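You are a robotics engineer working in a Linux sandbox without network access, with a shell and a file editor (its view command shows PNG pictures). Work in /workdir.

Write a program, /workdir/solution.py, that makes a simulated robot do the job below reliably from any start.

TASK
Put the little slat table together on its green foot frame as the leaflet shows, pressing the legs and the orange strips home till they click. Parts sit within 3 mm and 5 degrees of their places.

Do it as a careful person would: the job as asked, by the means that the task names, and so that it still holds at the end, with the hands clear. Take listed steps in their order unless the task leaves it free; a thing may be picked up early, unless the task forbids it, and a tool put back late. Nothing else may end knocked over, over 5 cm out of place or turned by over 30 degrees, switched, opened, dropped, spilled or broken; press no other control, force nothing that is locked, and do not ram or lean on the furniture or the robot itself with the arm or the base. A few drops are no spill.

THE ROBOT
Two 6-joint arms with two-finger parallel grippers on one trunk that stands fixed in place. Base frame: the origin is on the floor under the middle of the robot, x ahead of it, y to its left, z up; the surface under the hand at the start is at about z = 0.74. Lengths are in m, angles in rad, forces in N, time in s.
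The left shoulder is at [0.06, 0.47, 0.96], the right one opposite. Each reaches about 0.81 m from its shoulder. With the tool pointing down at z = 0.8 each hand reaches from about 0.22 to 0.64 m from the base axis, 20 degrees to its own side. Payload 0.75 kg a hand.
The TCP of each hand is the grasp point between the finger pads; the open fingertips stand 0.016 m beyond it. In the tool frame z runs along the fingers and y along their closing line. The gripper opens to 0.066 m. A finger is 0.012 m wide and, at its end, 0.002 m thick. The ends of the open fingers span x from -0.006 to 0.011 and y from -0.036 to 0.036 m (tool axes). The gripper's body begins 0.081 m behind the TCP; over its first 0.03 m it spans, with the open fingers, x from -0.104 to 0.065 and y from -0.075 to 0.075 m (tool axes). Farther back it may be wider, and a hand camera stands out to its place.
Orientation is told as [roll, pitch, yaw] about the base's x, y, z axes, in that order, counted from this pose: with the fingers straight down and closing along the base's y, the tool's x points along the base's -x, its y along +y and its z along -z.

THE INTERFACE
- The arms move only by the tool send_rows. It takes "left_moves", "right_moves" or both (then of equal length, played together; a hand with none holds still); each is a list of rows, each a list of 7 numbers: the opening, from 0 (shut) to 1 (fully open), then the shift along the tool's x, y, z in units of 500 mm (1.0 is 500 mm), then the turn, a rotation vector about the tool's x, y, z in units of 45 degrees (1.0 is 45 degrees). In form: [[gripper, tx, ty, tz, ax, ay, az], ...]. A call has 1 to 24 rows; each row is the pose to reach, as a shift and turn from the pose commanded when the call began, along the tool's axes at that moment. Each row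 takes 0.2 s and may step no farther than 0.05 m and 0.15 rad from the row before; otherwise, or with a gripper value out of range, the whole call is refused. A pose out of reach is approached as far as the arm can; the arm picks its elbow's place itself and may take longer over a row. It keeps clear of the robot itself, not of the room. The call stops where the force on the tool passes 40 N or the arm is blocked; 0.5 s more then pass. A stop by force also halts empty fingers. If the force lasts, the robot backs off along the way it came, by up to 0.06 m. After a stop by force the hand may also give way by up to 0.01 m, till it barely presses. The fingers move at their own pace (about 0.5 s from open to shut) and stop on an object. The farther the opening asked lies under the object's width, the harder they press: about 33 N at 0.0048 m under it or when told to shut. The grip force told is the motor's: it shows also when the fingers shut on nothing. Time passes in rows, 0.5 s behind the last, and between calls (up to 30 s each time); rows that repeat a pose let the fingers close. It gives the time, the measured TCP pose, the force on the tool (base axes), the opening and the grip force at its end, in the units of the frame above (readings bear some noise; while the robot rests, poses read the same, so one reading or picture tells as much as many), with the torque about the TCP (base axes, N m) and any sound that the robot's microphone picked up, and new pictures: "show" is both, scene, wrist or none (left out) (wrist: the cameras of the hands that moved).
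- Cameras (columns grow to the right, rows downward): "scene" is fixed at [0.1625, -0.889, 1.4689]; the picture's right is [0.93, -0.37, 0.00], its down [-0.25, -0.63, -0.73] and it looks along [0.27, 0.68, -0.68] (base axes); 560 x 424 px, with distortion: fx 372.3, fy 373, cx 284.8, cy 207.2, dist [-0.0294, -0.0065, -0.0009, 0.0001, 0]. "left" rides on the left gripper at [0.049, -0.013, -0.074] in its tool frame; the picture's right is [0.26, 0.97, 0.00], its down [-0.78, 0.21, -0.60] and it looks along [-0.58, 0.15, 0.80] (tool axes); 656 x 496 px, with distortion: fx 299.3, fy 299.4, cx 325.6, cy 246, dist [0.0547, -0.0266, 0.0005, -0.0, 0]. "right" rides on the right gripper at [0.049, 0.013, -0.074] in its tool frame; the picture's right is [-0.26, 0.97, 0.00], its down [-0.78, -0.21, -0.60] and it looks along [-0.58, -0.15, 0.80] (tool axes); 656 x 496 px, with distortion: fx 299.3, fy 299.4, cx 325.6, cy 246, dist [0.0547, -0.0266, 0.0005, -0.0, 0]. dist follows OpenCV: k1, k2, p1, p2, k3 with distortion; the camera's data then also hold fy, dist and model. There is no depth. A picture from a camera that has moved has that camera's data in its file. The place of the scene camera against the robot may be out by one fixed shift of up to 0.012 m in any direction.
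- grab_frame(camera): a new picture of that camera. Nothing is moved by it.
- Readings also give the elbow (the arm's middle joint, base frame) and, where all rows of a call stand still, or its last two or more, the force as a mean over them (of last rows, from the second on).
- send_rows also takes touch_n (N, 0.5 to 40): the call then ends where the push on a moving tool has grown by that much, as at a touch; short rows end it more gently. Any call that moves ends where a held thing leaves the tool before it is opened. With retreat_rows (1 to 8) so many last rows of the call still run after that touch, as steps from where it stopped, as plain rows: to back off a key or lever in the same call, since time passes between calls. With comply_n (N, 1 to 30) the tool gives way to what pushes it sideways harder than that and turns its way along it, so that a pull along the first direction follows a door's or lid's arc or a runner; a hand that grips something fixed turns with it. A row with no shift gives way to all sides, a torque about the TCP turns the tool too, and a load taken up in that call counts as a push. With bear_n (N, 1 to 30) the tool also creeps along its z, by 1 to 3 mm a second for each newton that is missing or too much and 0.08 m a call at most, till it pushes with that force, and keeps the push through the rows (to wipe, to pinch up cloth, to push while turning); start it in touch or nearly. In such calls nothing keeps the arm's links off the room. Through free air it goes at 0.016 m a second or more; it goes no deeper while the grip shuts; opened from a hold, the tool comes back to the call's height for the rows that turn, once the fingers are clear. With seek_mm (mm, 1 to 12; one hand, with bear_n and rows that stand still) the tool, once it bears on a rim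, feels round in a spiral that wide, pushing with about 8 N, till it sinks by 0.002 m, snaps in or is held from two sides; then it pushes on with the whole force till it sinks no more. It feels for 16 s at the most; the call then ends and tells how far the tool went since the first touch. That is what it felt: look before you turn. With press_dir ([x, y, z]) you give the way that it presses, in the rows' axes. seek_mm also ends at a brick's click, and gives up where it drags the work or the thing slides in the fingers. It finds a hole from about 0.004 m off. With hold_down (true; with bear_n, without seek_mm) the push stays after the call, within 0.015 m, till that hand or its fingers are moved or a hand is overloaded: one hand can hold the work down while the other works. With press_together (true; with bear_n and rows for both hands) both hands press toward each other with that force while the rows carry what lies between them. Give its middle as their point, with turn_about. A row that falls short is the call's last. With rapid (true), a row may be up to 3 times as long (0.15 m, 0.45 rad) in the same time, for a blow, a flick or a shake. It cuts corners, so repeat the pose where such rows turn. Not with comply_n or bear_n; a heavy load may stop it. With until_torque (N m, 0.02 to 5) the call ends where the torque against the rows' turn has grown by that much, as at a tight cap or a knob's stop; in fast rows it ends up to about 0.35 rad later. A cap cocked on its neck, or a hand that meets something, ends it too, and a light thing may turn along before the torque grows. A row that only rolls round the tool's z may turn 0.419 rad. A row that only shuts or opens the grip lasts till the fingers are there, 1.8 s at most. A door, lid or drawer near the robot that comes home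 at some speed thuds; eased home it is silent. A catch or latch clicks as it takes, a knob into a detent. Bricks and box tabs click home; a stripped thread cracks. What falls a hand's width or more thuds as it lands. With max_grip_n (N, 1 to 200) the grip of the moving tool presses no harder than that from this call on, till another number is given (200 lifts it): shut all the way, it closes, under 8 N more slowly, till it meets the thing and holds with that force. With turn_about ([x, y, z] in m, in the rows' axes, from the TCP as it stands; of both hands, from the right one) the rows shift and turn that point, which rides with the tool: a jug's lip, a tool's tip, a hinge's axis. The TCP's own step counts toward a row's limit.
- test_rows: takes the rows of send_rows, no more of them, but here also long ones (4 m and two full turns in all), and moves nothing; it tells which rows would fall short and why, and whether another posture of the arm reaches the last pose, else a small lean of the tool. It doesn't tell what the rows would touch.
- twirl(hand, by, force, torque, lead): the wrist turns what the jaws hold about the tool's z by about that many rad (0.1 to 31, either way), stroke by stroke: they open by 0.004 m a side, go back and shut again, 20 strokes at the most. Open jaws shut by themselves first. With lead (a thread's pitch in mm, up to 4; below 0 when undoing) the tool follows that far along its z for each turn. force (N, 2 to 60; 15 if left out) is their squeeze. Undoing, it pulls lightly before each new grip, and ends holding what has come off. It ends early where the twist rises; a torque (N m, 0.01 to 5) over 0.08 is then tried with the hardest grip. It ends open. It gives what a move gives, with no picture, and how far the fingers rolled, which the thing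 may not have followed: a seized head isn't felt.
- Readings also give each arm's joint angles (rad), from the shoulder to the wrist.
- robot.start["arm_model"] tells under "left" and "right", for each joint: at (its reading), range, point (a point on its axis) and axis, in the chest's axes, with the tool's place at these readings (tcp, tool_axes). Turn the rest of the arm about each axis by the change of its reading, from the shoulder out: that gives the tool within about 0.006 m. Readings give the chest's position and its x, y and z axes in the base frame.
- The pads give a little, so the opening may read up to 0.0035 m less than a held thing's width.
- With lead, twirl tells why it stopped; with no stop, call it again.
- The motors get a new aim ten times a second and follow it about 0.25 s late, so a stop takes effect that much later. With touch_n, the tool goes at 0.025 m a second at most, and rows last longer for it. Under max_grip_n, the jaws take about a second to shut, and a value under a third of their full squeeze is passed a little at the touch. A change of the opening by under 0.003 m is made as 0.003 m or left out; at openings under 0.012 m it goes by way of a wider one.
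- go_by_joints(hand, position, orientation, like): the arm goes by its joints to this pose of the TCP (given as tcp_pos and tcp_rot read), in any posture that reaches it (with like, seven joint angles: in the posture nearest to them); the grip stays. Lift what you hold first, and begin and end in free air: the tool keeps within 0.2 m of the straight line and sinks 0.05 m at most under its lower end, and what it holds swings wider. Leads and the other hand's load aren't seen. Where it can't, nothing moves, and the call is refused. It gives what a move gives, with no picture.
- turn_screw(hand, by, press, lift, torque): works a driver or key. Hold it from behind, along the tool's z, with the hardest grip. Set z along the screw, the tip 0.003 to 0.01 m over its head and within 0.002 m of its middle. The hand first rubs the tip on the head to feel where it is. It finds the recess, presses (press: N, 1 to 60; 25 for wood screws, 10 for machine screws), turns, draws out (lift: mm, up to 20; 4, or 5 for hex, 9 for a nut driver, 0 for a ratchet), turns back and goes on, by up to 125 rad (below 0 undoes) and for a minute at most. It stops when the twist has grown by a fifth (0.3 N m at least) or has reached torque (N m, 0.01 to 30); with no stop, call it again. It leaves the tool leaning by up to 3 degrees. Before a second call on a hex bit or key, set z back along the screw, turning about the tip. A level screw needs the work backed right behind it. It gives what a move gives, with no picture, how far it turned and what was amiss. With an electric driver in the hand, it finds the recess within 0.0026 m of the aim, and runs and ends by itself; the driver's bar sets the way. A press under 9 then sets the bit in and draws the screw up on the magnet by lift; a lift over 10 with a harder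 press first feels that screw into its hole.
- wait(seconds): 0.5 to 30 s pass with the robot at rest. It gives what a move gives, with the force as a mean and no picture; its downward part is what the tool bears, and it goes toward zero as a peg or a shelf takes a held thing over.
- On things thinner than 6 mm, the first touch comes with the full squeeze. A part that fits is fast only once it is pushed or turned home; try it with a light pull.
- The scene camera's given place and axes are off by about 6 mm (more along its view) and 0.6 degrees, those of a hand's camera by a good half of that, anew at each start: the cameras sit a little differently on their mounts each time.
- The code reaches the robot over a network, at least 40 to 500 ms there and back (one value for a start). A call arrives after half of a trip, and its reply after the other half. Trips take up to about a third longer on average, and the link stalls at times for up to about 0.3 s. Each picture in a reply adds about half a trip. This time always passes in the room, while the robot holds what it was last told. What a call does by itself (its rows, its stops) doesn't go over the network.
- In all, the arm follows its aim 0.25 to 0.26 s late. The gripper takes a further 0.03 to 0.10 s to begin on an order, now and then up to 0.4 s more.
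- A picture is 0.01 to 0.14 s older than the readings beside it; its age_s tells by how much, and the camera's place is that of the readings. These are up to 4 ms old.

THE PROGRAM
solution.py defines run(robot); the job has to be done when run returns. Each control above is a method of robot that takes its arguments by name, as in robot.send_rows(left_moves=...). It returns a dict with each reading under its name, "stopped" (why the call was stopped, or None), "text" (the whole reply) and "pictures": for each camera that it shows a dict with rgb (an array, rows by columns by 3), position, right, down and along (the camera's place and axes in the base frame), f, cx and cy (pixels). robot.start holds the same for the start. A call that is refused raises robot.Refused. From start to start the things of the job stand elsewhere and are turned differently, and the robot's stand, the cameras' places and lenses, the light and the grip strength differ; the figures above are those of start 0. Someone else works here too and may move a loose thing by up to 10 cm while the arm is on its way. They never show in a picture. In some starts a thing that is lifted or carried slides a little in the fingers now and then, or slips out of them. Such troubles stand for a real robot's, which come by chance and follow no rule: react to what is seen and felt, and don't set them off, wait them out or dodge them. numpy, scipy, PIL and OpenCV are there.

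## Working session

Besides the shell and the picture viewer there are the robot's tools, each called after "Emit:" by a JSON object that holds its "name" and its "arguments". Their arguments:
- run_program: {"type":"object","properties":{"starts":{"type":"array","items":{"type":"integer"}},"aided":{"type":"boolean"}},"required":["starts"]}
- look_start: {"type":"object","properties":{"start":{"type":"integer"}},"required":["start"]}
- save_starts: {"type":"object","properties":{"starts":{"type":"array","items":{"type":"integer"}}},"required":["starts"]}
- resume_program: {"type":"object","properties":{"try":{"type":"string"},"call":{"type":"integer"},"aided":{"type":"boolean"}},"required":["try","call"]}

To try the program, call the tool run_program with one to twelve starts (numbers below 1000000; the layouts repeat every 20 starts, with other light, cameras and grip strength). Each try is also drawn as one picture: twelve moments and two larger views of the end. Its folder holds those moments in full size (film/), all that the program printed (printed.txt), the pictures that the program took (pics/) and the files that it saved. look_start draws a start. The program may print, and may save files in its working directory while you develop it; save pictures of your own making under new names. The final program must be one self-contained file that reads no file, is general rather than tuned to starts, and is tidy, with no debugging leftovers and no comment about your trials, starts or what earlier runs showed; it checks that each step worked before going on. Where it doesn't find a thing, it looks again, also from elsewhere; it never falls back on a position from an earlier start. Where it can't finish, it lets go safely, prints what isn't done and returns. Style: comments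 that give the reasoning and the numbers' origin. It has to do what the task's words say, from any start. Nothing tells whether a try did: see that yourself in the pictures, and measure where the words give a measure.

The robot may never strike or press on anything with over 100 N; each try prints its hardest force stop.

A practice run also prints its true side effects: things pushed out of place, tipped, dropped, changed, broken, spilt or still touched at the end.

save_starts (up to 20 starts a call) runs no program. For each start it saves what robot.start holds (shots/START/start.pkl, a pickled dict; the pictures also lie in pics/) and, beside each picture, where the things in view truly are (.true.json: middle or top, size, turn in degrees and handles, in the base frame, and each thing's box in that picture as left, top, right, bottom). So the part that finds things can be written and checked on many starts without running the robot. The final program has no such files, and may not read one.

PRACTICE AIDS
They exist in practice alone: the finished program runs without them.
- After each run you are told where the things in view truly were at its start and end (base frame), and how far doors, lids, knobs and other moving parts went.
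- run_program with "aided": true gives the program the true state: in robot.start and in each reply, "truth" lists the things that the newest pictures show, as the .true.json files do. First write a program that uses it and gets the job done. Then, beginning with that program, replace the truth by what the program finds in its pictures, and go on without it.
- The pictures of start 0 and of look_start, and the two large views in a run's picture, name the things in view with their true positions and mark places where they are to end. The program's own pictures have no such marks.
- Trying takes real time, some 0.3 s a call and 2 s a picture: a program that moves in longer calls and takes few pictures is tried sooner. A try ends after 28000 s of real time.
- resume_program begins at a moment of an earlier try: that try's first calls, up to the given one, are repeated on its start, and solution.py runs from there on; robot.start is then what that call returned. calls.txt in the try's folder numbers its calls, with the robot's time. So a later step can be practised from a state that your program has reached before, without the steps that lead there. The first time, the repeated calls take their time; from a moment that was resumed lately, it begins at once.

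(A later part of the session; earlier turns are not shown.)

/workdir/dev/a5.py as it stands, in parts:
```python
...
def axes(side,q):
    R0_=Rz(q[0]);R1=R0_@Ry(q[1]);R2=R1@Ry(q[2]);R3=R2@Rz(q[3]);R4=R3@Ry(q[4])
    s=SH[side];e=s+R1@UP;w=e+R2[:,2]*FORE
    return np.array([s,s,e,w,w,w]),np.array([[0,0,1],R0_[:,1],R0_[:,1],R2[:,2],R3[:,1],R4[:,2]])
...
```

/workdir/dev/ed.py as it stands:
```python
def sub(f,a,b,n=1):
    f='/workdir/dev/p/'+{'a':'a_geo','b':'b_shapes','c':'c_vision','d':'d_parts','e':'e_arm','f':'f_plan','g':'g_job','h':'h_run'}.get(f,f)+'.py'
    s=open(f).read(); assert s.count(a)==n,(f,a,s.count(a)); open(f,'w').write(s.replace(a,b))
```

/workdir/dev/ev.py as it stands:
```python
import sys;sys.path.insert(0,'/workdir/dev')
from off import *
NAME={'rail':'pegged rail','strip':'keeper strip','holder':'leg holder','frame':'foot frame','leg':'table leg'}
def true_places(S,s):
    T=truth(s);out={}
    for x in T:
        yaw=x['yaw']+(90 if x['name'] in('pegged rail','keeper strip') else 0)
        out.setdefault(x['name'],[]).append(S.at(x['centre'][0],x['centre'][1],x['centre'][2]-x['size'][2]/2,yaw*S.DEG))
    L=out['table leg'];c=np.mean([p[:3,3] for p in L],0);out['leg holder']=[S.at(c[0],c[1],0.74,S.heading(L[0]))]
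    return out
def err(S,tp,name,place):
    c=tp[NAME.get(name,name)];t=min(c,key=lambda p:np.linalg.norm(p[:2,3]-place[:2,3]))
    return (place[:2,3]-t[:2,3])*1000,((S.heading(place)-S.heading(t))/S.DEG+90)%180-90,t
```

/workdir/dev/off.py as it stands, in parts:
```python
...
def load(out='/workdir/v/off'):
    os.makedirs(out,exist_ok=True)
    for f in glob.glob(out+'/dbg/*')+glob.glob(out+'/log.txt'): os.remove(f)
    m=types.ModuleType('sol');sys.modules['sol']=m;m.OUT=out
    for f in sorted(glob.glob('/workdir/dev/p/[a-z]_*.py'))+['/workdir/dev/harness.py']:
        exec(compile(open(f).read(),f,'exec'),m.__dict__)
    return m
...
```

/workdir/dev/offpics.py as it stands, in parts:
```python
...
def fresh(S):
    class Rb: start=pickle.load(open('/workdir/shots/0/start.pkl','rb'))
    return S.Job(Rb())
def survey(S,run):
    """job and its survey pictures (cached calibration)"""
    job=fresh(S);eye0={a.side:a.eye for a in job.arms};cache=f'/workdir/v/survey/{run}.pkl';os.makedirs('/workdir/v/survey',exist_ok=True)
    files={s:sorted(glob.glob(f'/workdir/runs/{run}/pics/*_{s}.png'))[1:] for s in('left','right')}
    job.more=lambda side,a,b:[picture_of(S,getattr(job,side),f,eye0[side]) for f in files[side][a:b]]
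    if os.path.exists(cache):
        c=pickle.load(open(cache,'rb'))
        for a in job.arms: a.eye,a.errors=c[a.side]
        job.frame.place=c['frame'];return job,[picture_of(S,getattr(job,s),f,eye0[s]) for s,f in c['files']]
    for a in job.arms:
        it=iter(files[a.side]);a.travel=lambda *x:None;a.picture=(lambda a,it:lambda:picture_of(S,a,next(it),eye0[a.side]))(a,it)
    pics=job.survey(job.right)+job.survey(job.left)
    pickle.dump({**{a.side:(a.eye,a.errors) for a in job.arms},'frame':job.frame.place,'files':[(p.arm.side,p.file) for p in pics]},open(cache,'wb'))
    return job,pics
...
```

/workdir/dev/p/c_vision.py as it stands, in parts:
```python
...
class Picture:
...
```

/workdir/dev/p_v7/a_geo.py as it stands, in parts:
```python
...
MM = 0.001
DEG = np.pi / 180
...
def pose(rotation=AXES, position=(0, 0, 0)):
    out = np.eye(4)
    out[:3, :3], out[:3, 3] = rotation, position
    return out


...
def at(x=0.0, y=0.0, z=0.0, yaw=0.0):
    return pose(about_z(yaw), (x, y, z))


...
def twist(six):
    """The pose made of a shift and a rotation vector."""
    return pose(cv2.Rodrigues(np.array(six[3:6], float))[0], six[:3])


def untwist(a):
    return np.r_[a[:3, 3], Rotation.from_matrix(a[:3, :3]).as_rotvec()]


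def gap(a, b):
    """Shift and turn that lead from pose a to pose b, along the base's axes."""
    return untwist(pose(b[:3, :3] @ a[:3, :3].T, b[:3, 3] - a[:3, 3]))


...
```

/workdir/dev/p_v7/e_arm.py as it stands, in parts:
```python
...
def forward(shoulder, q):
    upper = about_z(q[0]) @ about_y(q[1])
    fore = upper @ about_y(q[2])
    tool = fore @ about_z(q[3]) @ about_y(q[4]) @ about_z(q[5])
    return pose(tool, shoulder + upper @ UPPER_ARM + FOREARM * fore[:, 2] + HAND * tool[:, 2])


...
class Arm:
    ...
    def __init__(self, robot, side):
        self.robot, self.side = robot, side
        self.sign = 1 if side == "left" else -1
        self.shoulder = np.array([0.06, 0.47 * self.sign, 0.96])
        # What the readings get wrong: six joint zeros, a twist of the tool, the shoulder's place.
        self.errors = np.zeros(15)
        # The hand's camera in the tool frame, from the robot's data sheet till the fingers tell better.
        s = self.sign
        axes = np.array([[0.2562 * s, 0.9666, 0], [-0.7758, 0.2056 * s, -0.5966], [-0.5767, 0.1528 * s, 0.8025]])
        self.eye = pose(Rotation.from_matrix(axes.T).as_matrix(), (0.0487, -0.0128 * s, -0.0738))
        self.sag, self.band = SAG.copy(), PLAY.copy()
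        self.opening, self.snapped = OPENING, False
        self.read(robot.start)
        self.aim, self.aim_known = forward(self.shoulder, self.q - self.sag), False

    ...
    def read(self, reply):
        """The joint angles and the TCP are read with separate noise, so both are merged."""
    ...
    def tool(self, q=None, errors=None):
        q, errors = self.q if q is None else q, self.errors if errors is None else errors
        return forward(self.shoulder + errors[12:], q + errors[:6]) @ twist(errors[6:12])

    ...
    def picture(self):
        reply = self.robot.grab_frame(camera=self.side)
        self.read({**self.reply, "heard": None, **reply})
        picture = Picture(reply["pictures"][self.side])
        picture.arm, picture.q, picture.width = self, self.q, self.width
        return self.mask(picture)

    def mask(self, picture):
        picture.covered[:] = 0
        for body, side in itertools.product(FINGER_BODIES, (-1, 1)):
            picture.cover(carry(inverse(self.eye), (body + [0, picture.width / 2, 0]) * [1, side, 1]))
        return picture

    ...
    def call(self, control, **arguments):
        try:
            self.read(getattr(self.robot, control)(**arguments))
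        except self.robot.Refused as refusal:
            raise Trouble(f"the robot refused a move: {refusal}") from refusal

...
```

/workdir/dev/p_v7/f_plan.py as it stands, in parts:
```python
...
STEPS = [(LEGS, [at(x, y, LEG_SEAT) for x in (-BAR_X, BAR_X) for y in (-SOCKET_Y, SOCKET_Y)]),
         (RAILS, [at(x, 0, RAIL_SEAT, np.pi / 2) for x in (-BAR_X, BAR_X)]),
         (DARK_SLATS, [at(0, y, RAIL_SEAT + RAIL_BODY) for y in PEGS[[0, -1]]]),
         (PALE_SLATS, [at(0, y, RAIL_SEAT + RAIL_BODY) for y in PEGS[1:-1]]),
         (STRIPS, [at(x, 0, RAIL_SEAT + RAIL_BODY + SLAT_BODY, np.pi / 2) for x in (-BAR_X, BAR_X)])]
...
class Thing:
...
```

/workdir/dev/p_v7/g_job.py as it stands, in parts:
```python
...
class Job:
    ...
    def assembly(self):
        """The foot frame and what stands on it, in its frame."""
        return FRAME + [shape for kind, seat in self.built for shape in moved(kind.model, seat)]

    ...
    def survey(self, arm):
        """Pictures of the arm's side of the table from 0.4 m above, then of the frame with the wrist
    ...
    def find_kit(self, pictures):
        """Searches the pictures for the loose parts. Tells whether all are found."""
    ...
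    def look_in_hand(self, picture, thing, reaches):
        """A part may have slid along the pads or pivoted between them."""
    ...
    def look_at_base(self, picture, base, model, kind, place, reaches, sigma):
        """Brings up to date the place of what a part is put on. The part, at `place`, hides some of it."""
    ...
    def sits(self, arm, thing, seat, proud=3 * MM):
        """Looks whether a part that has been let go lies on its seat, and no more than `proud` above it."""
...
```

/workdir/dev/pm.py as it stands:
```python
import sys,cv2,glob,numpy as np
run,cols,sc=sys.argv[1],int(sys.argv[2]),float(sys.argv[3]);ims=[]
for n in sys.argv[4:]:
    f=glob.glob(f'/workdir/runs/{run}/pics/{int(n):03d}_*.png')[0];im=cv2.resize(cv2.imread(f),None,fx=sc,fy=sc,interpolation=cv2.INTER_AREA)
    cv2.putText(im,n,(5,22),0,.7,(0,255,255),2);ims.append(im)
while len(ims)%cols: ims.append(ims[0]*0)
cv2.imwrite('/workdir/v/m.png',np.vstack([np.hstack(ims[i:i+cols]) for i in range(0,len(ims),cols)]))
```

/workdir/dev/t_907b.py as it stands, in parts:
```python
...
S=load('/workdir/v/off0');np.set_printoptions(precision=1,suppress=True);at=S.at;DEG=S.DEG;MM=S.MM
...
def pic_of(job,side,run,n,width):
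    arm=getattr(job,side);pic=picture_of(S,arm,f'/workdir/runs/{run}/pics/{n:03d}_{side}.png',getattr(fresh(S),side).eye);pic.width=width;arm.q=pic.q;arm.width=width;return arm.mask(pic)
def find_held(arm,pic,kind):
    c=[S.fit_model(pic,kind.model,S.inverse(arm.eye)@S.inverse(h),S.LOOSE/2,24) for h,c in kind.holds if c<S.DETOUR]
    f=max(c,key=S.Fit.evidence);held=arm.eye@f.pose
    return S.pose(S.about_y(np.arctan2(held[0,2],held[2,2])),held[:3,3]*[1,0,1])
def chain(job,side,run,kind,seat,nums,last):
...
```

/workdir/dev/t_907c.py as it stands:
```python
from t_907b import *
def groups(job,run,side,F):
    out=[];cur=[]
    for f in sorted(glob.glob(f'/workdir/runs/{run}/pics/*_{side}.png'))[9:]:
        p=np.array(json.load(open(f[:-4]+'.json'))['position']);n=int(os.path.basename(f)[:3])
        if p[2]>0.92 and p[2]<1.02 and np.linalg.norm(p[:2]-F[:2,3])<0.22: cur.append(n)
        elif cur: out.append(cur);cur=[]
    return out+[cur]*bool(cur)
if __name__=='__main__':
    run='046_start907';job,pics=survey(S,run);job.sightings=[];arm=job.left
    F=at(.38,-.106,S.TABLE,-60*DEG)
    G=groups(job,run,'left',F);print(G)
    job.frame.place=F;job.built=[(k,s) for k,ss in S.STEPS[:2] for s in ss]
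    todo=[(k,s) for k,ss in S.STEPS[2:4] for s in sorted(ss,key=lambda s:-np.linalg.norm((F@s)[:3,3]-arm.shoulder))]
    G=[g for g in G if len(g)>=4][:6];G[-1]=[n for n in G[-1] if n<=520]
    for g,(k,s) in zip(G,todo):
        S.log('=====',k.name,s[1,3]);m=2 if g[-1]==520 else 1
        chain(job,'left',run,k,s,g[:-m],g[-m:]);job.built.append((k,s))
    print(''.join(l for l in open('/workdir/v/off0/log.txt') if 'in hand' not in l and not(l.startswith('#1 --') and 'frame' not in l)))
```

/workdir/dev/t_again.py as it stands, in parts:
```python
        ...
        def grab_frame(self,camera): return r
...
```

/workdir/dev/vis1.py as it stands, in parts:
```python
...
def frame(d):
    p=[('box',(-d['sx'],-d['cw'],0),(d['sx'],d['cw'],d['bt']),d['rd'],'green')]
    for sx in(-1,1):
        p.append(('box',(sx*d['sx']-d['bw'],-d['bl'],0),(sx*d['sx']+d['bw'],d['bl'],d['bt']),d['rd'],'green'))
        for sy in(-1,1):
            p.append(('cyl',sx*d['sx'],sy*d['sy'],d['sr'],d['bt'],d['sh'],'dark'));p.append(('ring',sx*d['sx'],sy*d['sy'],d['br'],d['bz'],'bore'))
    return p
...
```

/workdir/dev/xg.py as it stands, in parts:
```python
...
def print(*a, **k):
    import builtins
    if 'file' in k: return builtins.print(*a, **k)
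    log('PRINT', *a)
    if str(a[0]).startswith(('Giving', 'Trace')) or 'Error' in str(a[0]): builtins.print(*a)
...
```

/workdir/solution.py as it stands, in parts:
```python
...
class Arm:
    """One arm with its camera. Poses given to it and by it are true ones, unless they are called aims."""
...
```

```bash
cd /workdir/dev; cat > t_907f.py <<'E'
from t_907c import *
run='046_start907'
if os.path.exists(f'/workdir/v/survey/{run}.pkl'): os.remove(f'/workdir/v/survey/{run}.pkl')
job,pics=survey(S,run);print(job.left.errors*1000);print(job.find_kit(pics));print(job.left.errors*1000,S.untwist(job.frame.place)*1000);job.sightings=[];arm=job.left
open('/workdir/v/off0/log.txt','w')
F=at(.38,-.106,S.TABLE,-60*DEG)
job.frame.place=F;job.built=[(k,s) for k,ss in S.STEPS[:2] for s in ss]
G=groups(job,run,'left',F)
todo=[(k,s) for k,ss in S.STEPS[2:4] for s in sorted(ss,key=lambda s:-np.linalg.norm((F@s)[:3,3]-arm.shoulder))]
G=[g for g in G if len(g)>=4][:6];G[-1]=[n for n in G[-1] if n<=520];print(G)
for g,(k,s) in zip(G,todo):
    S.log('=====',k.name,s[1,3]*1000);m=2 if g[-1]==520 else 1
    if k is S.PALE_SLATS and g[0]>400: pass
    chain(job,'left',run,k,s,g[:-m],g[-m:]);job.built.append((k,s))
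L=open('/workdir/v/off0/log.txt').read()
print(''.join(l for l in L[L.rindex('=====',0,L.rindex('=====')):].splitlines(True) if not(l.startswith('#1 --') and 'frame' not in l)))
E
python t_907f.py; cd ..; python dev/pm.py 046_start907 3 0.8 458 470 477 490 495 504 508 520 522
```

```text
[ 20.1  -5.7   0.7 -87.    1.2  13.4  -0.2   0.5  -0.3  -1.5   0.5   0.1   5.1   0.7   0.5]
True
[ 20.1  -4.8   1.4 -90.5  -1.7  11.6  -0.3   0.   -1.2  -0.8  -1.8   0.1   5.3   2.5  -0.8] [ 436.4  -75.4  740.     0.     0.  1564.1]
[[324, 327, 338, 342], [355, 362, 375, 379], [396, 398, 403, 408], [419, 424, 430, 434], [445, 448, 454, 458], [470, 477, 490, 493, 495, 501, 504, 508, 520]]
===== pale slat -17.0 
#1 in hand pale slat 156 [85.3 89.4 81.1  0. ] [-0.  -0.   0.   0.   0.  -3.5] [034]
#1 table 447 [64.9 67.8 63.2 62.5] [-0.5  0.3  1.2 -6.7  1.2 -0.7] [035]
#1    holes [ 0.8 21.8 17.4  0.8 23.5 16.9] frame [  381.2  -110.7   741.2    -5.4     4.5 -1044.1] 
#1 in hand pale slat 157 [83.8 78.  89.5  0. ] [ 0.  -0.   0.   0.3  0.2  0.1] [036]
#1 table 507 [53.  60.7 65.9 32.4] [ 0.2 -0.3  0.2 -0.7 -0.2 -1.2] [037]
#1    holes [0.2 0.6 4.  0.2 0.4 4.3] frame [  381.   -111.1   741.4    -6.1     4.7 -1045.3] 
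#1 in hand pale slat 156 [84.8 80.5 89.2  0. ] [-0.   0.   0.   0.6 -2.8 -0.3] [038]
#1 table 491 [69.7 63.6 63.4 82. ] [ 0.2 -0.1  0.1  0.1 -0.5 -2.4] [039]
#1    holes [-0.5  0.3 -5.2 -0.5  0.8 -6.9] frame [  381.   -111.3   741.5    -6.3     4.2 -1047.7] 
#1 table 812 [75.  72.5 64.4 88. ] [ 0.1 -0.  -0.3 -1.8 -0.7  1. ] [040]
#1 sits pale slat 156 [78.6 90.4 66.7  0. ] [-0.8  0.  -0.1 -0.8  0.4 -0. ] [041]
#1 -- 458 True frame [  381.1  -111.4   741.3    -8.3     4.5 -1046.7] 
#1 ===== pale slat 17.0 
#1 in hand pale slat 157 [81.5 78.9 84.2  0. ] [-0.   0.1  0.   0.7 -0.   2.6] [042]
#1 table 529 [49.  69.3 51.2 26.5] [ 0.1  0.5  1.1 -3.3  1.4 -1.2] [043]
#1    holes [ -3.7 -25.2   9.8  -3.7 -23.9   6.6] frame [  381.6  -111.3   741.1    -2.3     3.  -1047.9] 
#1 in hand pale slat 156 [87.1 79.5 94.7  0. ] [ 0.  -0.1  0.3 -0.   2.1  0.4] [044]
#1 table 482 [55.4 63.1 47.6  0. ] [ 0.3  0.2  0.2 -0.6 -0.9  0.6] [045]
#1    holes [ 1.1 -0.5  3.9  1.1 -0.3  5.1] frame [  381.9  -111.4   741.3    -3.3     2.5 -1047.3] 
#1 in hand pale slat 156 [85.8 79.5 92.1  0. ] [  0.   -0.    0.   -0.6 -17.8  -0.6] [046]
#1 table 506 [55.2 63.5 46.9  0. ] [-0.   0.2  0.2  3.   0.8 -1.1] [047]
#1    holes [ 1.4 -0.1 -4.3  1.3 -0.1 -0.9] frame [  382.   -111.3   741.5    -0.2     1.6 -1048.4] 
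#1 in hand pale slat 151 [89.2 84.4 93.9  0. ] [  0.    0.    0.1  -0.1 -13.9  -0.3] [048]
#1 table 512 [69.  73.7 64.2  0. ] [ 0.1  0.  -0.3 -1.2 -1.3  0.7] [049]
#1    holes [ 0.7  0.1 -6.9  0.6 -0.1 -2.3] frame [  382.1  -111.4   741.2    -2.      1.1 -1047.6] 
#1 in hand pale slat 151 [81.8 78.7 84.8  0. ] [-0.   0.  -0.  -0.3  0.1 -0.1] [050]
#1 table 472 [57.8 67.6 48.   0. ] [ 0.6  0.3  0.6  1.8  0.7 -5.3] [051]
#1    holes [ 0.5 -0.1  4.3  0.5 -0.1  4.4] frame [  382.6  -111.7   741.8     0.      0.8 -1052.9] 
#1 in hand pale slat 151 [80.3 78.7 81.8  0. ] [  0.   -0.   -0.1  -0.4 -15.5  -1.8] [052]
#1 table 506 [57.9 65.1 50.7  0. ] [ 0.1 -0.5 -0.1  0.1  0.6  0.2] [053]
#1    holes [ 0.9  0.2 -4.6  0.9 -0.  -1.8] frame [  382.2  -112.1   741.6     0.5     1.3 -1052.8] 
#1 in hand pale slat 151 [81.2 92.6 69.7  0. ] [-0.   0.1  0.1  1.6 -4.1  0.2] [054]
#1 table 550 [54.9 71.2 57.5 22.2] [ 0.1  0.3 -0.2 -0.4 -2.4  2.9] [055]
#1    holes [ -1.   -0.2 -13.1  -1.   -0.6 -13.1] frame [  382.5  -112.    741.4    -1.1    -0.7 -1049.9] 
#1 table 813 [57.2 79.  51.6 25. ] [-0.4 -0.1  1.6  0.2  0.3 -1.1] [056]
#1 sits pale slat 179 [86.4 88.4 84.4  0. ] [-0.6 -0.1 -0.4 -0.6 -0.4  0.2] [057]
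#1 -- 508 True frame [  382.3  -111.8   743.     -0.8    -0.5 -1050.9] 
#1 table 795 [56.5 75.6 45.1 33.3] [-1.3 -0.2 -1.2 -0.9  3.   0.4] [058]
#1 sits pale slat 179 [86.1 87.7 84.4  0. ] [-0.7 -0.2 -0.5 -0.7 -0.4  0.1] [059]
#1 -- 520 True frame [  381.5  -110.7   741.8    -0.      2.7 -1050.5] 
```

View /workdir/v/m.png

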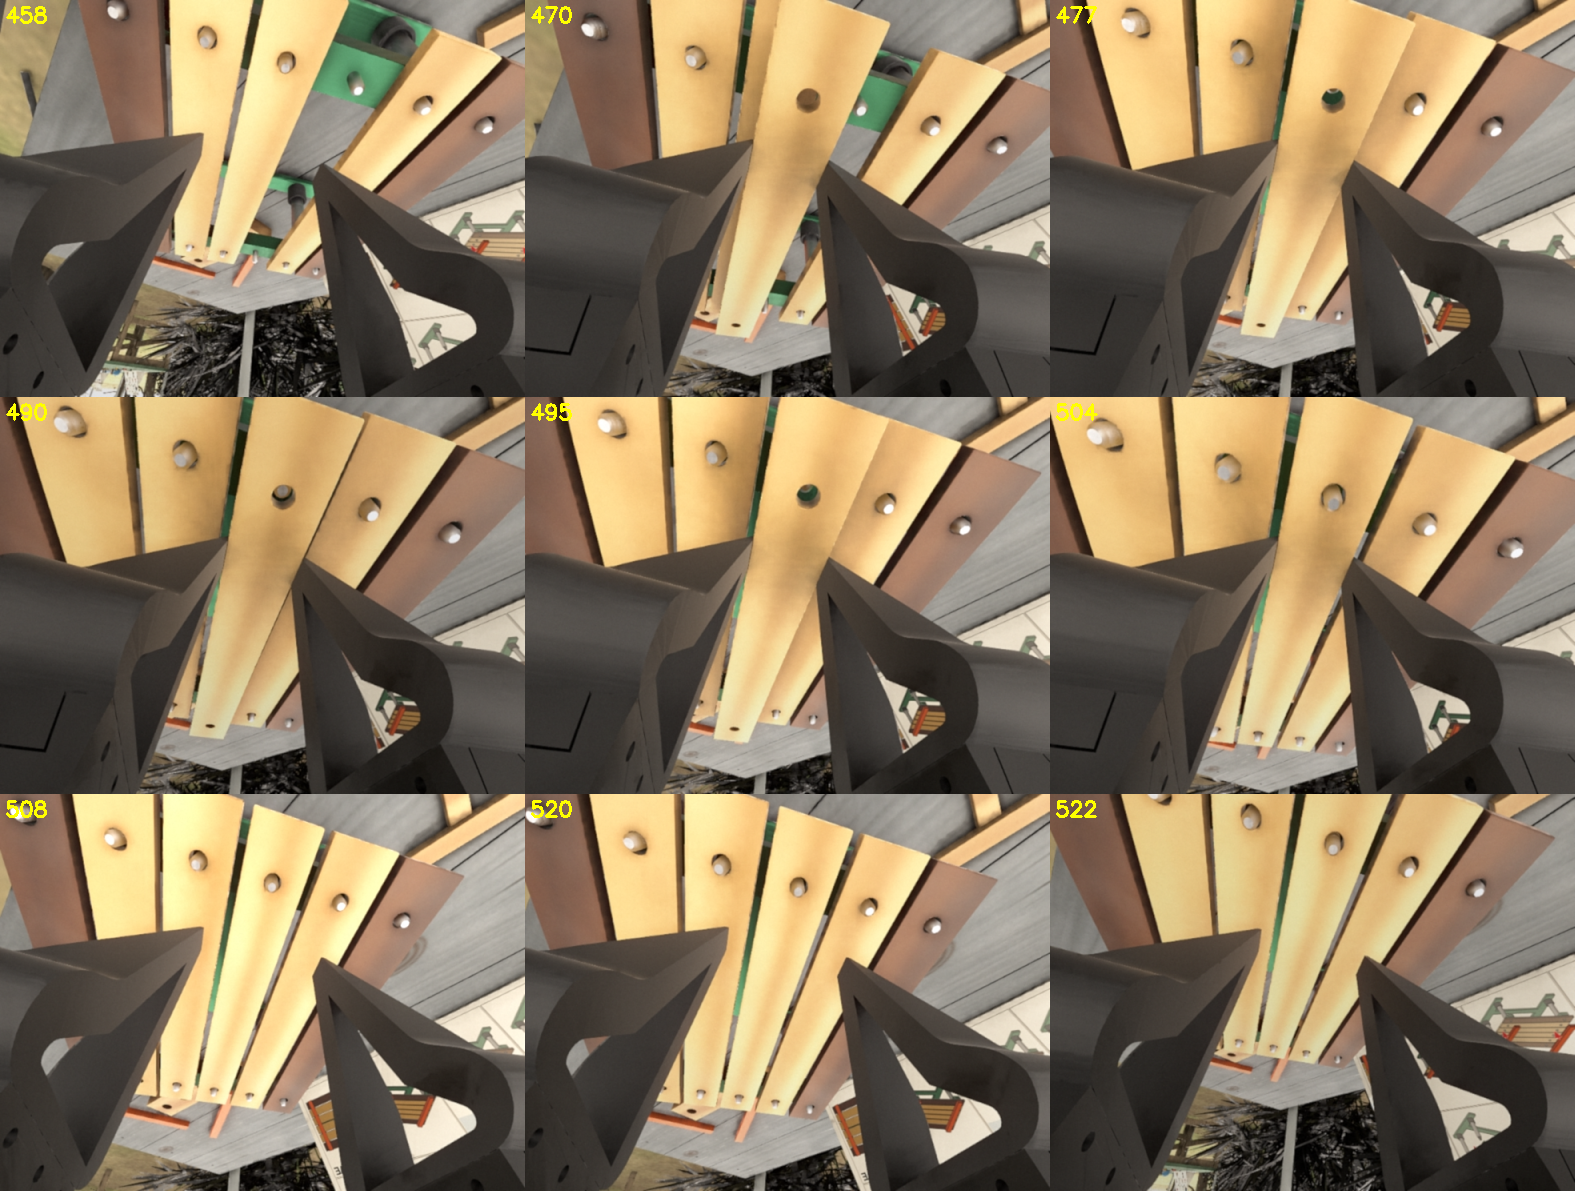

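```bash
cd /workdir/dev; cat t_907d.py t_907e.py; diff ../runs/046_start907/solution.py final_v7.py && echo same; grep -n "def sits" -A 22 final_v7.py
```

```text
from t_907b import *
run='046_start907';job,pics=survey(S,run);arm=job.left
rng=np.random.default_rng(0)
seats=S.STEPS[3][1];seat=seats[2];job.built=[(k,s) for k,ss in S.STEPS[:4] for s in ss if s is not seat]
pic=pic_of(job,'left',run,508,.05);arm.grip=lambda *a:None;arm.picture=lambda:pic
F=S.twist(np.array([383.3,-112.1,742.4,4.5,0.4,-1051.2])/1000)
for k in range(14):
    d=rng.normal(size=6)*[2e-3,1e-3,2e-3,.006,.006,.005];job.frame.place=F@S.twist(d)
    th=S.Thing(S.PALE_SLATS,job.frame.place@seat)
    S.log('==',d*1000,job.sits(arm,th,seat@at(yaw=np.pi*(k%2))))
print(open('/workdir/v/off0/log.txt').read())
from t_907b import *
run='046_start907';job,pics=survey(S,run);arm=job.left
print(arm.errors*1000)
job.sightings=[]
seats=S.STEPS[3][1];seat=seats[2]
F=S.twist(np.array([383.3,-112.1,742.4,4.5,0.4,-1051.2])/1000)
for n in (445,448,454,458,470,477,490,493,495,501,504,508,520,522,524,527,540):
    pic=pic_of(job,'left',run,n,.05);T=S.inverse(F@(seat if n>460 else seats[1]))@arm.tool(pic.q)@at(*S.PAD)
    print(n,T[:3,3]*1000,S.untwist(S.pose(T[:3,:3]@S.FINGERS_DOWN))[3:]/DEG,np.round(pic.q,3)*1000)
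same
1790:    def sits(self, arm, thing, seat, proud=3 * MM):
1791-        """Looks whether a part that has been let go lies on its seat, and no more than `proud` above it."""
1792-        arm.grip(thing.kind.width + 0.02)
1793-        picture = arm.picture()
1794-        self.look_at_base(picture, self.frame, self.assembly(), thing.kind, thing.place, (4, 12), JUST_SEEN * 1.5)
1795-        camera, kind, place = arm.camera(picture), thing.kind, self.frame.place @ seat
1796-        fit = fit_bar(picture, kind.model, inverse(camera) @ place, LET_GO, (3, 8, 24),
1797-                      moved(self.assembly(), inverse(seat)))
1798-        thing.place = camera @ fit.pose
1799-        off = carry(inverse(place) @ thing.place, kind.holes) - kind.holes
1800-        return fit.share() > 0.4 and (np.abs(off) < [3 * MM, 3 * MM, proud]).all()
1801-
1802-    def bring_home(self, arm, thing, seat):
1803-        """Lets go of an engaged part and sees to it that it is right down."""
1804-        if thing.kind is LEGS:
1805-            with suppress(Trouble):  # however the push ends, the leg stands in its socket
1806-                self.drive_leg_home(arm, thing, seat)
1807-            self.release(arm, thing, 0.07)
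1808-            return arm.snapped
1809-        self.release(arm, thing, 0.035)
1810-        thing.place = self.frame.place @ seat
1811-        height = thing.kind.height
1812-        if thing.kind is STRIPS:
```

```bash
cd /workdir/dev; python t_907e.py; sed -n '/^4[2-9][0-9] /p' ../runs/046_start907/calls.txt | awk '{printf "%s:%s:%s ",$1,$2,substr($4,1,1)}'; echo; grep -c grab ../runs/046_start907/calls.txt
```

```text
[ 20.1  -5.7   0.7 -87.    1.2  13.4  -0.2   0.5  -0.3  -1.5   0.5   0.1   5.1   0.7   0.5]
445 [-68.5  22.2  32.6] [  0.1 -14.7   1. ] [-1090.   752.   955.    99.  1185.   -53.]
448 [-68.8   0.4  19.8] [  0.2 -14.9   0.4] [-1131.   760.   984.   111.  1144.   -85.]
454 [-69.3   0.1  10.4] [  0.3 -14.2   0.4] [-1131.   776.   984.   111.  1141.   -87.]
458 [-70.5  -1.4  43.7] [ -0.3 -14.    0.7] [-1130.   753.   914.   100.  1237.   -87.]
470 [-71.9 -25.2  24.6] [-0.1 -3.6  0.3] [-1110.  1000.   492.    90.  1593.   -58.]
477 [-67.1  -0.3  19. ] [-0.2 -5.1  0. ] [-1067.   983.   545.    85.  1531.    -9.]
490 [-66.8  -0.2  11.5] [-0.1 -4.7 -0.1] [-1067.   998.   541.    88.  1527.    -8.]
493 [-67.6   0.1   8.5] [-0.1 -4.3 -0.1] [-1067.  1002.   543.    88.  1527.    -7.]
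495 [-67.1   0.4  19.7] [-0.  -2.9 -0.3] [-1066.  1097.   318.    88.  1682.    -3.]
501 [-66.6   0.2  11.3] [ 0.1 -2.8 -0.3] [-1068.  1090.   359.    90.  1649.    -5.]
504 [-68.6  -0.2   1.9] [-0.1 -1.9 -0.1] [-1067.  1097.   376.    88.  1641.    -7.]
508 [-75.2   0.6  39.5] [ 0.1 -2.2 -0.2] [-1067.  1054.   335.    91.  1720.    -5.]
520 [-76.2  -0.1  32.8] [ 0.2 -1.7 -0.3] [-1069.  1045.   376.    92.  1696.    -4.]
522 [-66.8  -0.1  43. ] [  0.4 -13.2  -0.1] [-1070.   782.   860.    95.  1276.   -11.]
524 [-67.7  -1.   25.4] [  0.6 -15.4  -0. ] [-1073.   748.   987.   101.  1143.   -18.]
527 [-68.6  -1.1   9.4] [  0.5 -15.2   0.3] [-1072.   761.  1019.    99.  1103.   -23.]
540 [-81.3   0.6  67.3] [ 0.1 -8.7  0.6] [-1067.   791.   753.    91.  1452.   -20.]
420:614.8:s 421:615.0:g 422:616.3:s 423:617.9:s 424:619.5:s 425:625.1:s 426:626.1:s 427:626.4:g 428:628.4:s 429:629.3:s 430:630.3:s 431:631.2:s 432:632.2:s 433:632.5:g 434:633.8:s 435:634.8:s 436:635.7:s 437:637.0:s 438:638.1:s 439:639.3:s 440:640.2:s 441:641.2:s 442:642.1:s 443:643.1:s 444:644.1:s 445:645.0:s 446:645.3:g 447:646.6:s 448:647.8:s 449:648.0:g 450:649.8:s 451:650.0:g 452:651.5:s 453:652.7:s 454:653.9:s 455:654.8:s 456:655.8:s 457:656.0:g 458:657.4:s 459:658.3:s 460:658.6:g 461:660.4:s 462:661.6:s 463:662.7:s 464:663.0:g 465:664.6:s 466:666.5:s 467:667.5:s 468:668.8:s 469:669.8:s 470:670.7:s 471:672.9:s 472:674.0:s 473:675.6:s 474:677.0:s 475:677.2:g 476:679.9:s 477:680.1:g 478:681.5:s 479:681.8:g 480:683.2:s 481:684.6:s 482:684.8:g 483:686.0:s 484:687.0:s 485:688.0:s 486:688.9:s 487:689.9:s 488:690.8:s 489:692.0:s 490:693.0:s 491:694.1:s 492:695.3:s 493:696.6:s 494:698.4:s 495:698.6:g 496:714.7:s 497:714.9:g 498:731.7:s 499:731.9:g 
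128
```

```bash
cd /workdir/dev; cat > /tmp/t.py <<'E'
import sys,time;sys.path.insert(0,'/workdir/dev')
from offpics import *
S=load('/workdir/v/off0');np.set_printoptions(precision=1,suppress=True)
first=True;rows=[]
for run in sorted(glob.glob('/workdir/runs/022_*'))[:8]:
    R=pickle.load(open(run+'/rec.pkl','rb'))['calls'];job=fresh(S)
    for i,(n,k,r) in enumerate(R):
        if n!='grab_frame': continue
        if first: print([k for k in r if k!='pictures'],r['text'][:600]);first=False
        arm=getattr(job,k['camera']);d=r['pictures'][k['camera']]
        prev=next(x[2] for x in R[i-1::-1] if x[0]!='grab_frame')
        arm.read(prev);q0=arm.q
        arm.read({**prev,'heard':None,**r})
        C=S.pose(S.Rotation.from_matrix(np.array([d['right'],d['down'],d['along']]).T).as_matrix(),d['position'])
        rows.append([arm.q[2],*S.gap(C,S.forward(arm.shoulder,arm.q)@arm.eye)*1000,np.linalg.norm(S.gap(S.forward(arm.shoulder,q0),S.forward(arm.shoulder,arm.q))[:3])*1000])
rows=np.array(rows);print(len(rows));print(np.percentile(np.abs(rows),[50,99,100],axis=0));print(rows[np.argsort(rows[:,0])[:8]]*[1000,1,1,1,1,1,1,1])
E
python /tmp/t.py
```

```text
['stopped', 'text', 'taken', 'truth'] taken
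987
[[1.4 0.3 0.4 0.3 0.7 0.8 0.6 0. ]
 [2.5 1.1 1.3 1.4 4.3 3.6 2.5 0. ]
 [2.5 1.4 1.6 2.1 9.6 6.2 5.  0. ]]
[[293.    0.4  -0.8   0.6   0.2   1.9   0.2   0. ]
 [429.2  -0.3  -0.1  -0.2  -2.2   0.5  -0.9   0. ]
 [466.2  -0.6   0.3  -0.2  -1.3   1.9   0.3   0. ]
 [469.2  -0.3  -0.3   0.5   1.3  -0.   -0.6   0. ]
 [481.7   0.9   0.9   0.4   0.5   1.3   1.7   0. ]
 [494.2   0.2  -0.9  -0.7   7.2   5.2   1.3   0. ]
 [542.7   0.2  -0.9   0.5   1.6   2.1   1.3   0. ]
 [546.5   0.3  -1.2   0.3   0.5   0.8  -0.    0. ]]
```

```bash
cd /workdir; cat dev/p/[a-g]_*.py > /tmp/base.py; cat /tmp/base.py - > solution.py <<'E'
def log(*a, **k): pass
def run(robot):
    np.set_printoptions(precision=1, suppress=True)
    arm = Arm(robot, "left")
    print(robot.start["text"][:200].replace("\n", " | "))
    print("q", arm.q * 1000)
    for _ in range(3):
        d = robot.grab_frame(camera="left")["pictures"]["left"]
        C = pose(Rotation.from_matrix(np.array([d["right"], d["down"], d["along"]]).T).as_matrix(), d["position"])
        print(np.array(d["position"]) * 1000, gap(forward(arm.shoulder, arm.q) @ arm.eye, C) * 1000)
E
for n in 495 501 504 508 520; do python -c "
import json;print($n,json.load(open('runs/046_start907/pics/${n}_left.json'))['position'])"; done
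```

```text
495 [0.3226, -0.0106, 0.9621]
501 [0.3227, -0.0113, 0.9537]
504 [0.3222, -0.0108, 0.9451]
508 [0.319, -0.0049, 0.9825]
520 [0.3184, -0.0048, 0.9762]
```

Emit:
{"name": "resume_program", "arguments": {"try": "046_start907", "call": 459}}

```text
start 907: the program ran to its end; ended at 660 s after 3 calls; force stops 0; side effects: ct slat1 is still touched; picture: runs/049_start907/film.png
truly, at the start (base frame, m): foot frame middle [0.435, -0.07, 0.757], turned -90.0 degrees; pegged rail middle [0.347, -0.526, 0.754], turned -44.0 degrees; pegged rail middle [0.325, -0.307, 0.754], turned -122.0 degrees; dark slat middle [0.417, 0.287, 0.756], turned -8.0 degrees; pale slat middle [0.424, 0.336, 0.756], turned -8.0 degrees; pale slat middle [0.41, 0.237, 0.756], turned -8.0 degrees; pale slat middle [0.403, 0.188, 0.756], turned -8.0 degrees; pale slat middle [0.389, 0.089, 0.756], turned -8.0 degrees; dark slat middle [0.396, 0.139, 0.756], turned -8.0 degrees; table leg middle [0.528, -0.287, 0.797], turned -93.0 degrees; table leg middle [0.525, -0.337, 0.797], turned -93.0 degrees; table leg middle [0.522, -0.387, 0.797], turned -93.0 degrees; table leg middle [0.519, -0.437, 0.797], turned -93.0 degrees; keeper strip middle [0.518, -0.209, 0.746], turned 90.0 degrees; keeper strip middle [0.64, -0.429, 0.746], turned -151.0 degrees; leg holder middle [0.524, -0.362, 0.753], turned -93.0 degrees
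truly, at the end (base frame, m): foot frame middle [0.38, -0.106, 0.757], turned -60.0 degrees; pegged rail middle [0.332, -0.024, 0.856], turned -59.0 degrees; pegged rail middle [0.429, -0.187, 0.856], turned 120.0 degrees; dark slat middle [0.455, -0.062, 0.861], turned -60.0 degrees; pale slat middle [0.395, -0.096, 0.861], turned -60.0 degrees; pale slat middle [0.424, -0.08, 0.861], turned -60.0 degrees; pale slat middle [0.337, -0.132, 0.861], turned -60.0 degrees; pale slat middle [0.366, -0.114, 0.861], turned -59.0 degrees; dark slat middle [0.307, -0.149, 0.861], turned -60.0 degrees; table leg middle [0.37, -0.222, 0.803], turned -75.0 degrees; table leg middle [0.487, -0.154, 0.803], turned -89.0 degrees; table leg middle [0.391, 0.01, 0.803], turned -75.0 degrees; keeper strip middle [0.519, -0.546, 0.746], turned 105.0 degrees; keeper strip middle [0.64, -0.429, 0.746], turned -151.0 degrees; slat rest middle [0.407, 0.213, 0.746], turned -98.0 degrees; leg holder middle [0.522, -0.362, 0.753], turned -93.0 degrees
time_s: 658.3 | left_tcp_pos: [0.3656, -0.0468, 0.8798] | left_tcp_rot: [0.087, -0.045, -1.054] | left_ft_force: [2.4, -5.0, -0.2] | left_torque: [-0.04, -0.07, 0.08] | left_gripper_width: 0.0289 | left_grip_forc
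q [-1065.9  1087.9   375.3    88.3  1634.7    -5.7]
[322.  -11.  945.1] [-1.4  0.2 -5.1 13.9  8.5  0.3]
[322.  -11.  945.2] [-1.4  0.2 -5.  13.8  8.5  0.1]
[322.  -11.  945.2] [-1.4  0.2 -5.  13.7  8.4  0. ]
```

```bash
cd /workdir; cp dev/final_v7.py solution.py; diff -r dev/p dev/p_v7 | head -80; grep -n "picture()" dev/p/*.py | cut -c1-140
```

```text
diff -r dev/p/b_shapes.py dev/p_v7/b_shapes.py
37,40c37
<                     # A strip's counts only where the side below it looks 3 px (0.01 rad) wide or more.
<                     wide = self.size[2] * abs(eye[i] - ends[side, i]) > 0.01 * ((points - eye) ** 2).sum(1)
<                     points = points[wide | (self.cue != "orange")] - 0.3 * self.rounding * out
<                     yield points, AXES[along], out * [1, 1, -1], self.cue + " crease", 3 * MM
---
>                     yield points - 0.3 * self.rounding * out, AXES[along], out * [1, 1, -1], "crease", 3 * MM
140c137
<                          np.full(len(points), cue), np.full(len(points), size))
---
>                          [cue] * len(points), [size] * len(points))
diff -r dev/p/c_vision.py dev/p_v7/c_vision.py
31,35d30
< def orange(c):
<     """Dark wood stays under 0.29, and orange over 0.3 unless its red is close to burning out."""
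<     return ramp(redness(c), 0.27, 0.33)
< 
< 
118,125d112
<         # At a strip's end, three edges lie within 3 mm: its crease has orange on both sides (either
<         # may be the lighter), its outline on the inner side, and the edge of a dark slat on neither.
<         sure = orange(profile)
<         likely = np.maximum(sure, warm(profile) * (profile[..., 0] > 0.85 * self.white[0]))
<         inner, outer = [1 / 3] * 6 + [0] * 5, [0] * 7 + [1 / 4] * 4
<         outlines = np.char.endswith(cues, "orange")
<         rightness[outlines] *= (np.minimum(slide(likely, inner), 1) * (1 - 0.8 * slide(sure, outer)))[outlines]
<         rightness[cues == "orange crease"] = slide(likely, outer)[cues == "orange crease"]
dev/p/g_job.py:82:                return [arm.picture()]
dev/p/g_job.py:115:            pictures.append(arm.picture())
dev/p/g_job.py:252:        picture = arm.picture()
dev/p/g_job.py:325:            self.look_in_hand(arm.picture(), thing, (4, 12, 32))
dev/p/g_job.py:360:            self.look_in_hand(giver.picture(), thing, (4, 12, 32))
dev/p/g_job.py:501:            picture = arm.picture()
dev/p/g_job.py:568:        picture = arm.picture()
```

```bash
cd /workdir/dev; cat > /tmp/e.py <<'E'
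import sys;sys.path.insert(0,'/workdir/dev')
from ed import sub
sub('e','''        reply = self.robot.grab_frame(camera=self.side)
        self.read({**self.reply, "heard": None, **reply})
        picture = Picture(reply["pictures"][self.side])
        picture.arm, picture.q, picture.width = self, self.q, self.width
        return self.mask(picture)
''','''        """A picture comes without readings. If its camera is not where the last ones put it (by three
        times their noise), the hand has moved since, as when a part slips down its pegs late."""
        for _ in range(3):
            reply = self.robot.grab_frame(camera=self.side)
            self.read({**self.reply, "heard": None, **reply})
            data = reply["pictures"][self.side]
            camera = pose(np.transpose([data["right"], data["down"], data["along"]]), data["position"])
            if (np.abs(gap(forward(self.shoulder, self.q) @ self.mount, camera)) < [1.5 * MM] * 3 + [0.005] * 3).all():
                break
            log("DRIFT", gap(forward(self.shoulder, self.q) @ self.mount, camera) * 1000)
            self.call("wait", seconds=0.5)
        picture = Picture(data)
        picture.arm, picture.q, picture.width = self, self.q, self.width
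        return self.mask(picture)
''')
sub('e','''        # The hand's camera in the tool frame, from the robot's data sheet till the fingers tell better.
''','''        # The hand's camera in the tool frame: as the robot states it, and as the fingers will show it to be.
''')
sub('e','''        self.eye = pose(Rotation.from_matrix(axes.T)''','''        self.mount = self.eye = pose(Rotation.from_matrix(axes.T)''')
E
python /tmp/e.py
cat > t_907g.py <<'E'
from t_907b import *
run='046_start907';job,pics=survey(S,run);arm=job.left
seats=S.STEPS[3][1];seat=seats[2];job.built=[(k,s) for k,ss in S.STEPS[:4] for s in ss if s is not seat]
F=S.twist(np.array([383.3,-112.1,742.4,4.5,0.4,-1051.2])/1000)
open('/workdir/v/off0/log.txt','w')
job.frame.place=F;th=S.Thing(S.PALE_SLATS)
for n in (501,504):
    pic=pic_of(job,'left',run,n,.029)
    if n==501: th.held=find_held(arm,pic,th.kind)
    else: arm.q=pic.q=np.array([-1065.9,1087.9,375.3,88.3,1634.7,-5.7])/1000
    job.look_in_hand(pic,th,(3,10,32));job.look_at_base(pic,job.frame,job.assembly(),th.kind,arm.tool()@th.held,(4,12),S.JUST_SEEN)
for n in (508,520):
    pic=pic_of(job,'left',run,n,.05);arm.grip=lambda *a:None;arm.picture=lambda:pic;th.place=job.frame.place@seat
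    S.log('--',n,job.sits(arm,th,seat),'frame',S.untwist(job.frame.place)*1000)
print(open('/workdir/v/off0/log.txt').read())
E
python t_907g.py
```

```text
#1 in hand pale slat 151 [80.3 78.7 81.8  0. ] [ 0.  -0.1  0.1  0.   0.9  0.1] [001]
#1 table 511 [60.8 64.9 56.7  0. ] [-0.1 -0.2  0.2  0.5  2.5 -2.6] [002]
#1 in hand pale slat 151 [81.2 92.6 69.7  0. ] [ 0.   0.   0.1  1.6 -3.8  0.3] [003]
#1 table 545 [27.6 27.4 27.7  0. ] [ 0.7  0.3  2.7 -4.  10.4  6.1] [004]
#1 table 812 [53.5 75.5 45.7 25. ] [ -1.3  -0.1  -1.2   2.5 -10.8  -4.7] [005]
#1 sits pale slat 179 [86.4 88.4 84.4  0. ] [-0.7 -0.2 -0.7 -0.7 -0.4  0.2] [006]
#1 -- 508 True frame [  382.9  -111.5   744.2     4.7     2.8 -1052.5] 
#1 table 795 [56.2 75.8 44.3 33.3] [-1.1 -0.1 -1.4  0.   1.3  0.6] [007]
#1 sits pale slat 179 [86.1 87.7 84.4  0. ] [-0.8 -0.2 -0.6 -0.8 -0.4  0. ] [008]
#1 -- 520 True frame [  382.2  -110.6   742.8     5.4     4.  -1051.9] 
```

```bash
cd /workdir/dev; cat > t_907g.py <<'E'
from t_907b import *
run='046_start907';job,pics=survey(S,run);arm=job.left
seats=S.STEPS[3][1];seat=seats[2];job.built=[(k,s) for k,ss in S.STEPS[:4] for s in ss if s is not seat]
F=S.twist(np.array([383.3,-112.1,742.4,4.5,0.4,-1051.2])/1000)
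open('/workdir/v/off0/log.txt','w');log=S.log;S.log=lambda *a,**k:log(*a) if a[0]!='in hand' else 0
for share in (.5,.8,1.1,1.4,1.8):
  job.frame.place=F;th=S.Thing(S.PALE_SLATS);S.log('=====',share)
  try:
    for n in (501,504):
        pic=pic_of(job,'left',run,n,.029)
        if n==501: th.held=find_held(arm,pic,th.kind)
        else: arm.q=pic.q=pic.q+share*(np.array([-1065.9,1087.9,375.3,88.3,1634.7,-5.7])/1000-pic.q)
        job.look_in_hand(pic,th,(3,10,32));job.look_at_base(pic,job.frame,job.assembly(),th.kind,arm.tool()@th.held,(4,12),S.JUST_SEEN)
    for n in (508,520):
        pic=pic_of(job,'left',run,n,.05);arm.grip=lambda *a:None;arm.picture=lambda:pic;th.place=job.frame.place@seat
        S.log('--',n,job.sits(arm,th,seat),'frame',S.untwist(job.frame.place)*1000)
  except S.Trouble as e: S.log(e)
print(open('/workdir/v/off0/log.txt').read())
E
python t_907g.py
```

```text
#1 ===== 0.5 
#1 table 511 [60.8 64.9 56.7  0. ] [-0.1 -0.2  0.2  0.5  2.5 -2.6] 
#1 table 540 [55.  70.1 58.1  0. ] [ 2.1  0.9  3.2  1.1 -9.5  3.2] 
#1 table 817 [50.5 76.8 30.8 37.5] [-2.  -0.6 -1.6 -1.1  5.1 -2.9] 
#1 sits pale slat 179 [86.4 88.4 84.4  0. ] [-1.  -0.2 -0.4 -1.  -0.2 -0.3] 
#1 -- 508 True frame [  383.4  -112.1   744.2     4.     -1.7 -1053.5] 
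#1 table 798 [55.  76.3 40.9 33.3] [-1.7 -0.3 -1.4 -1.4  4.3  1.2] 
#1 sits pale slat 179 [86.1 87.7 84.4  0. ] [-0.8 -0.2 -0.5 -0.8 -0.4 -0.1] 
#1 -- 520 True frame [  382.3  -110.7   742.8     5.      3.  -1052.3] 
#1 ===== 0.8 
#1 table 511 [60.8 64.9 56.7  0. ] [-0.1 -0.2  0.2  0.5  2.5 -2.6] 
#1 table 518 [64.9 73.3 56.4  0. ] [  3.1   1.5   5.2   3.5 -12.2   4.3] 
#1 table 807 [54.3 77.4 45.8 25. ] [-4.1 -1.4 -3.4 -5.5  8.4 -3.9] 
#1 sits pale slat 179 [86.4 88.4 84.4  0. ] [ 0.  -0.2 -0.5  0.  -0.3 -0.3] 
#1 -- 508 True frame [  382.7  -111.2   744.3     2.5    -0.1 -1053.5] 
#1 table 795 [56.8 76.2 45.3 33.3] [-0.8 -0.1 -1.5  0.5  4.7  2.1] 
#1 sits pale slat 179 [86.1 87.7 84.4  0. ] [-0.7 -0.1 -0.5 -0.7 -0.4  0. ] 
#1 -- 520 True frame [  382.2  -110.5   742.8     5.4     3.9 -1051.4] 
#1 ===== 1.1 
#1 table 511 [60.8 64.9 56.7  0. ] [-0.1 -0.2  0.2  0.5  2.5 -2.6] 
#1 table 508 [19.5 26.  13.   0. ] [ 0.6  0.7  0.2 -1.3  1.7  4. ] 
#1 the foot frame is not where it was 
#1 ===== 1.4 
#1 table 511 [60.8 64.9 56.7  0. ] [-0.1 -0.2  0.2  0.5  2.5 -2.6] 
#1 table 471 [11.2 21.   1.3  0. ] [ 0.1  0.7 -0.2 -1.3 -0.3  3.5] 
#1 the foot frame is not where it was 
#1 ===== 1.8 
#1 table 511 [60.8 64.9 56.7  0. ] [-0.1 -0.2  0.2  0.5  2.5 -2.6] 
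#1 table 452 [12.9 20.9  4.8  0. ] [-0.5  1.   0.2 -1.1  0.2  3. ] 
#1 the foot frame is not where it was 
```

```bash
cd /workdir; cat dev/p/[a-g]_*.py - > solution.py <<'E'
def log(*a, **k): pass
def run(robot):
    np.set_printoptions(precision=1, suppress=True)
    arm = Arm(robot, "left")
    print(robot.start["text"][:330].replace("\n", " | "))
    print("q", arm.q * 1000, arm.width)
    d = robot.grab_frame(camera="left")["pictures"]["left"]
    C = pose(np.transpose([d["right"], d["down"], d["along"]]), d["position"])
    print(np.array(d["position"]) * 1000, gap(forward(arm.shoulder, arm.q) @ arm.mount, C) * 1000)
    arm.call("wait", seconds=0.5)
    print(arm.q * 1000, gap(forward(arm.shoulder, arm.q) @ arm.mount, C) * 1000)
    arm.picture()
E
```

```text
(no output)
```

Emit:
{"name": "resume_program", "arguments": {"try": "046_start907", "call": 463}}

```text
start 907: the program ran to its end; ended at 665 s after 3 calls; force stops 0; side effects: none; picture: runs/050_start907/film.png
truly, at the start (base frame, m): foot frame middle [0.435, -0.07, 0.757], turned -90.0 degrees; pegged rail middle [0.347, -0.526, 0.754], turned -44.0 degrees; pegged rail middle [0.325, -0.307, 0.754], turned -122.0 degrees; dark slat middle [0.417, 0.287, 0.756], turned -8.0 degrees; pale slat middle [0.424, 0.336, 0.756], turned -8.0 degrees; pale slat middle [0.41, 0.237, 0.756], turned -8.0 degrees; pale slat middle [0.403, 0.188, 0.756], turned -8.0 degrees; pale slat middle [0.389, 0.089, 0.756], turned -8.0 degrees; dark slat middle [0.396, 0.139, 0.756], turned -8.0 degrees; table leg middle [0.528, -0.287, 0.797], turned -93.0 degrees; table leg middle [0.525, -0.337, 0.797], turned -93.0 degrees; table leg middle [0.522, -0.387, 0.797], turned -93.0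 degrees; table leg middle [0.519, -0.437, 0.797], turned -93.0 degrees; keeper strip middle [0.518, -0.209, 0.746], turned 90.0 degrees; keeper strip middle [0.64, -0.429, 0.746], turned -151.0 degrees; leg holder middle [0.524, -0.362, 0.753], turned -93.0 degrees
truly, at the end (base frame, m): foot frame middle [0.38, -0.106, 0.757], turned -60.0 degrees; pegged rail middle [0.332, -0.023, 0.856], turned -60.0 degrees; pegged rail middle [0.428, -0.187, 0.856], turned 120.0 degrees; dark slat middle [0.454, -0.062, 0.861], turned -59.0 degrees; pale slat middle [0.394, -0.096, 0.861], turned -60.0 degrees; pale slat middle [0.424, -0.078, 0.861], turned -60.0 degrees; pale slat middle [0.337, -0.131, 0.861], turned -59.0 degrees; pale slat middle [0.365, -0.113, 0.861], turned -59.0 degrees; dark slat middle [0.307, -0.149, 0.861], turned -60.0 degrees; table leg middle [0.369, -0.222, 0.803], turned -75.0 degrees; table leg middle [0.487, -0.154, 0.803], turned -89.0 degrees; keeper strip middle [0.519, -0.546, 0.746], turned 105.0 degrees; keeper strip middle [0.64, -0.429, 0.746], turned -151.0 degrees; slat rest middle [0.407, 0.213, 0.746], turned -98.0 degrees; leg holder middle [0.522, -0.362, 0.753], turned -93.0 degrees; table leaflet middle [0.76, -0.042, 0.873], turned -87.0 degrees
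time_s: 662.7 | left_tcp_pos: [0.3615, -0.0381, 0.911] | left_tcp_rot: [0.091, -0.029, -1.049] | left_ft_force: [-0.2, 0.1, -3.3] | left_mean force: [0.82, -0.54, -2.77] | left_torque: [-0.06, 0.03, -0.02] | left_gripper_width: 0.0499 | left_grip_force: 0.1 | left_joint angles: [1.066, 1.045, 0.0, 0.356, -0.093, 1.712, 0.003] | left_elbow: [0.200
q [-1066.1  1045.    356.1    92.6  1712.3    -3.5] 0.0499
[318.9  -4.9 982.3] [-0.5 -1.2  0.5 -4.5 -0.9  0.8]
[-1066.   1033.3   370.2    92.7  1702.8    -4.9] [-0.5 -1.3 -1.9  1.6  2.6  0.1]
```

```bash
cd /workdir; cp dev/final_v7.py solution.py
```

```text
(no output)
```

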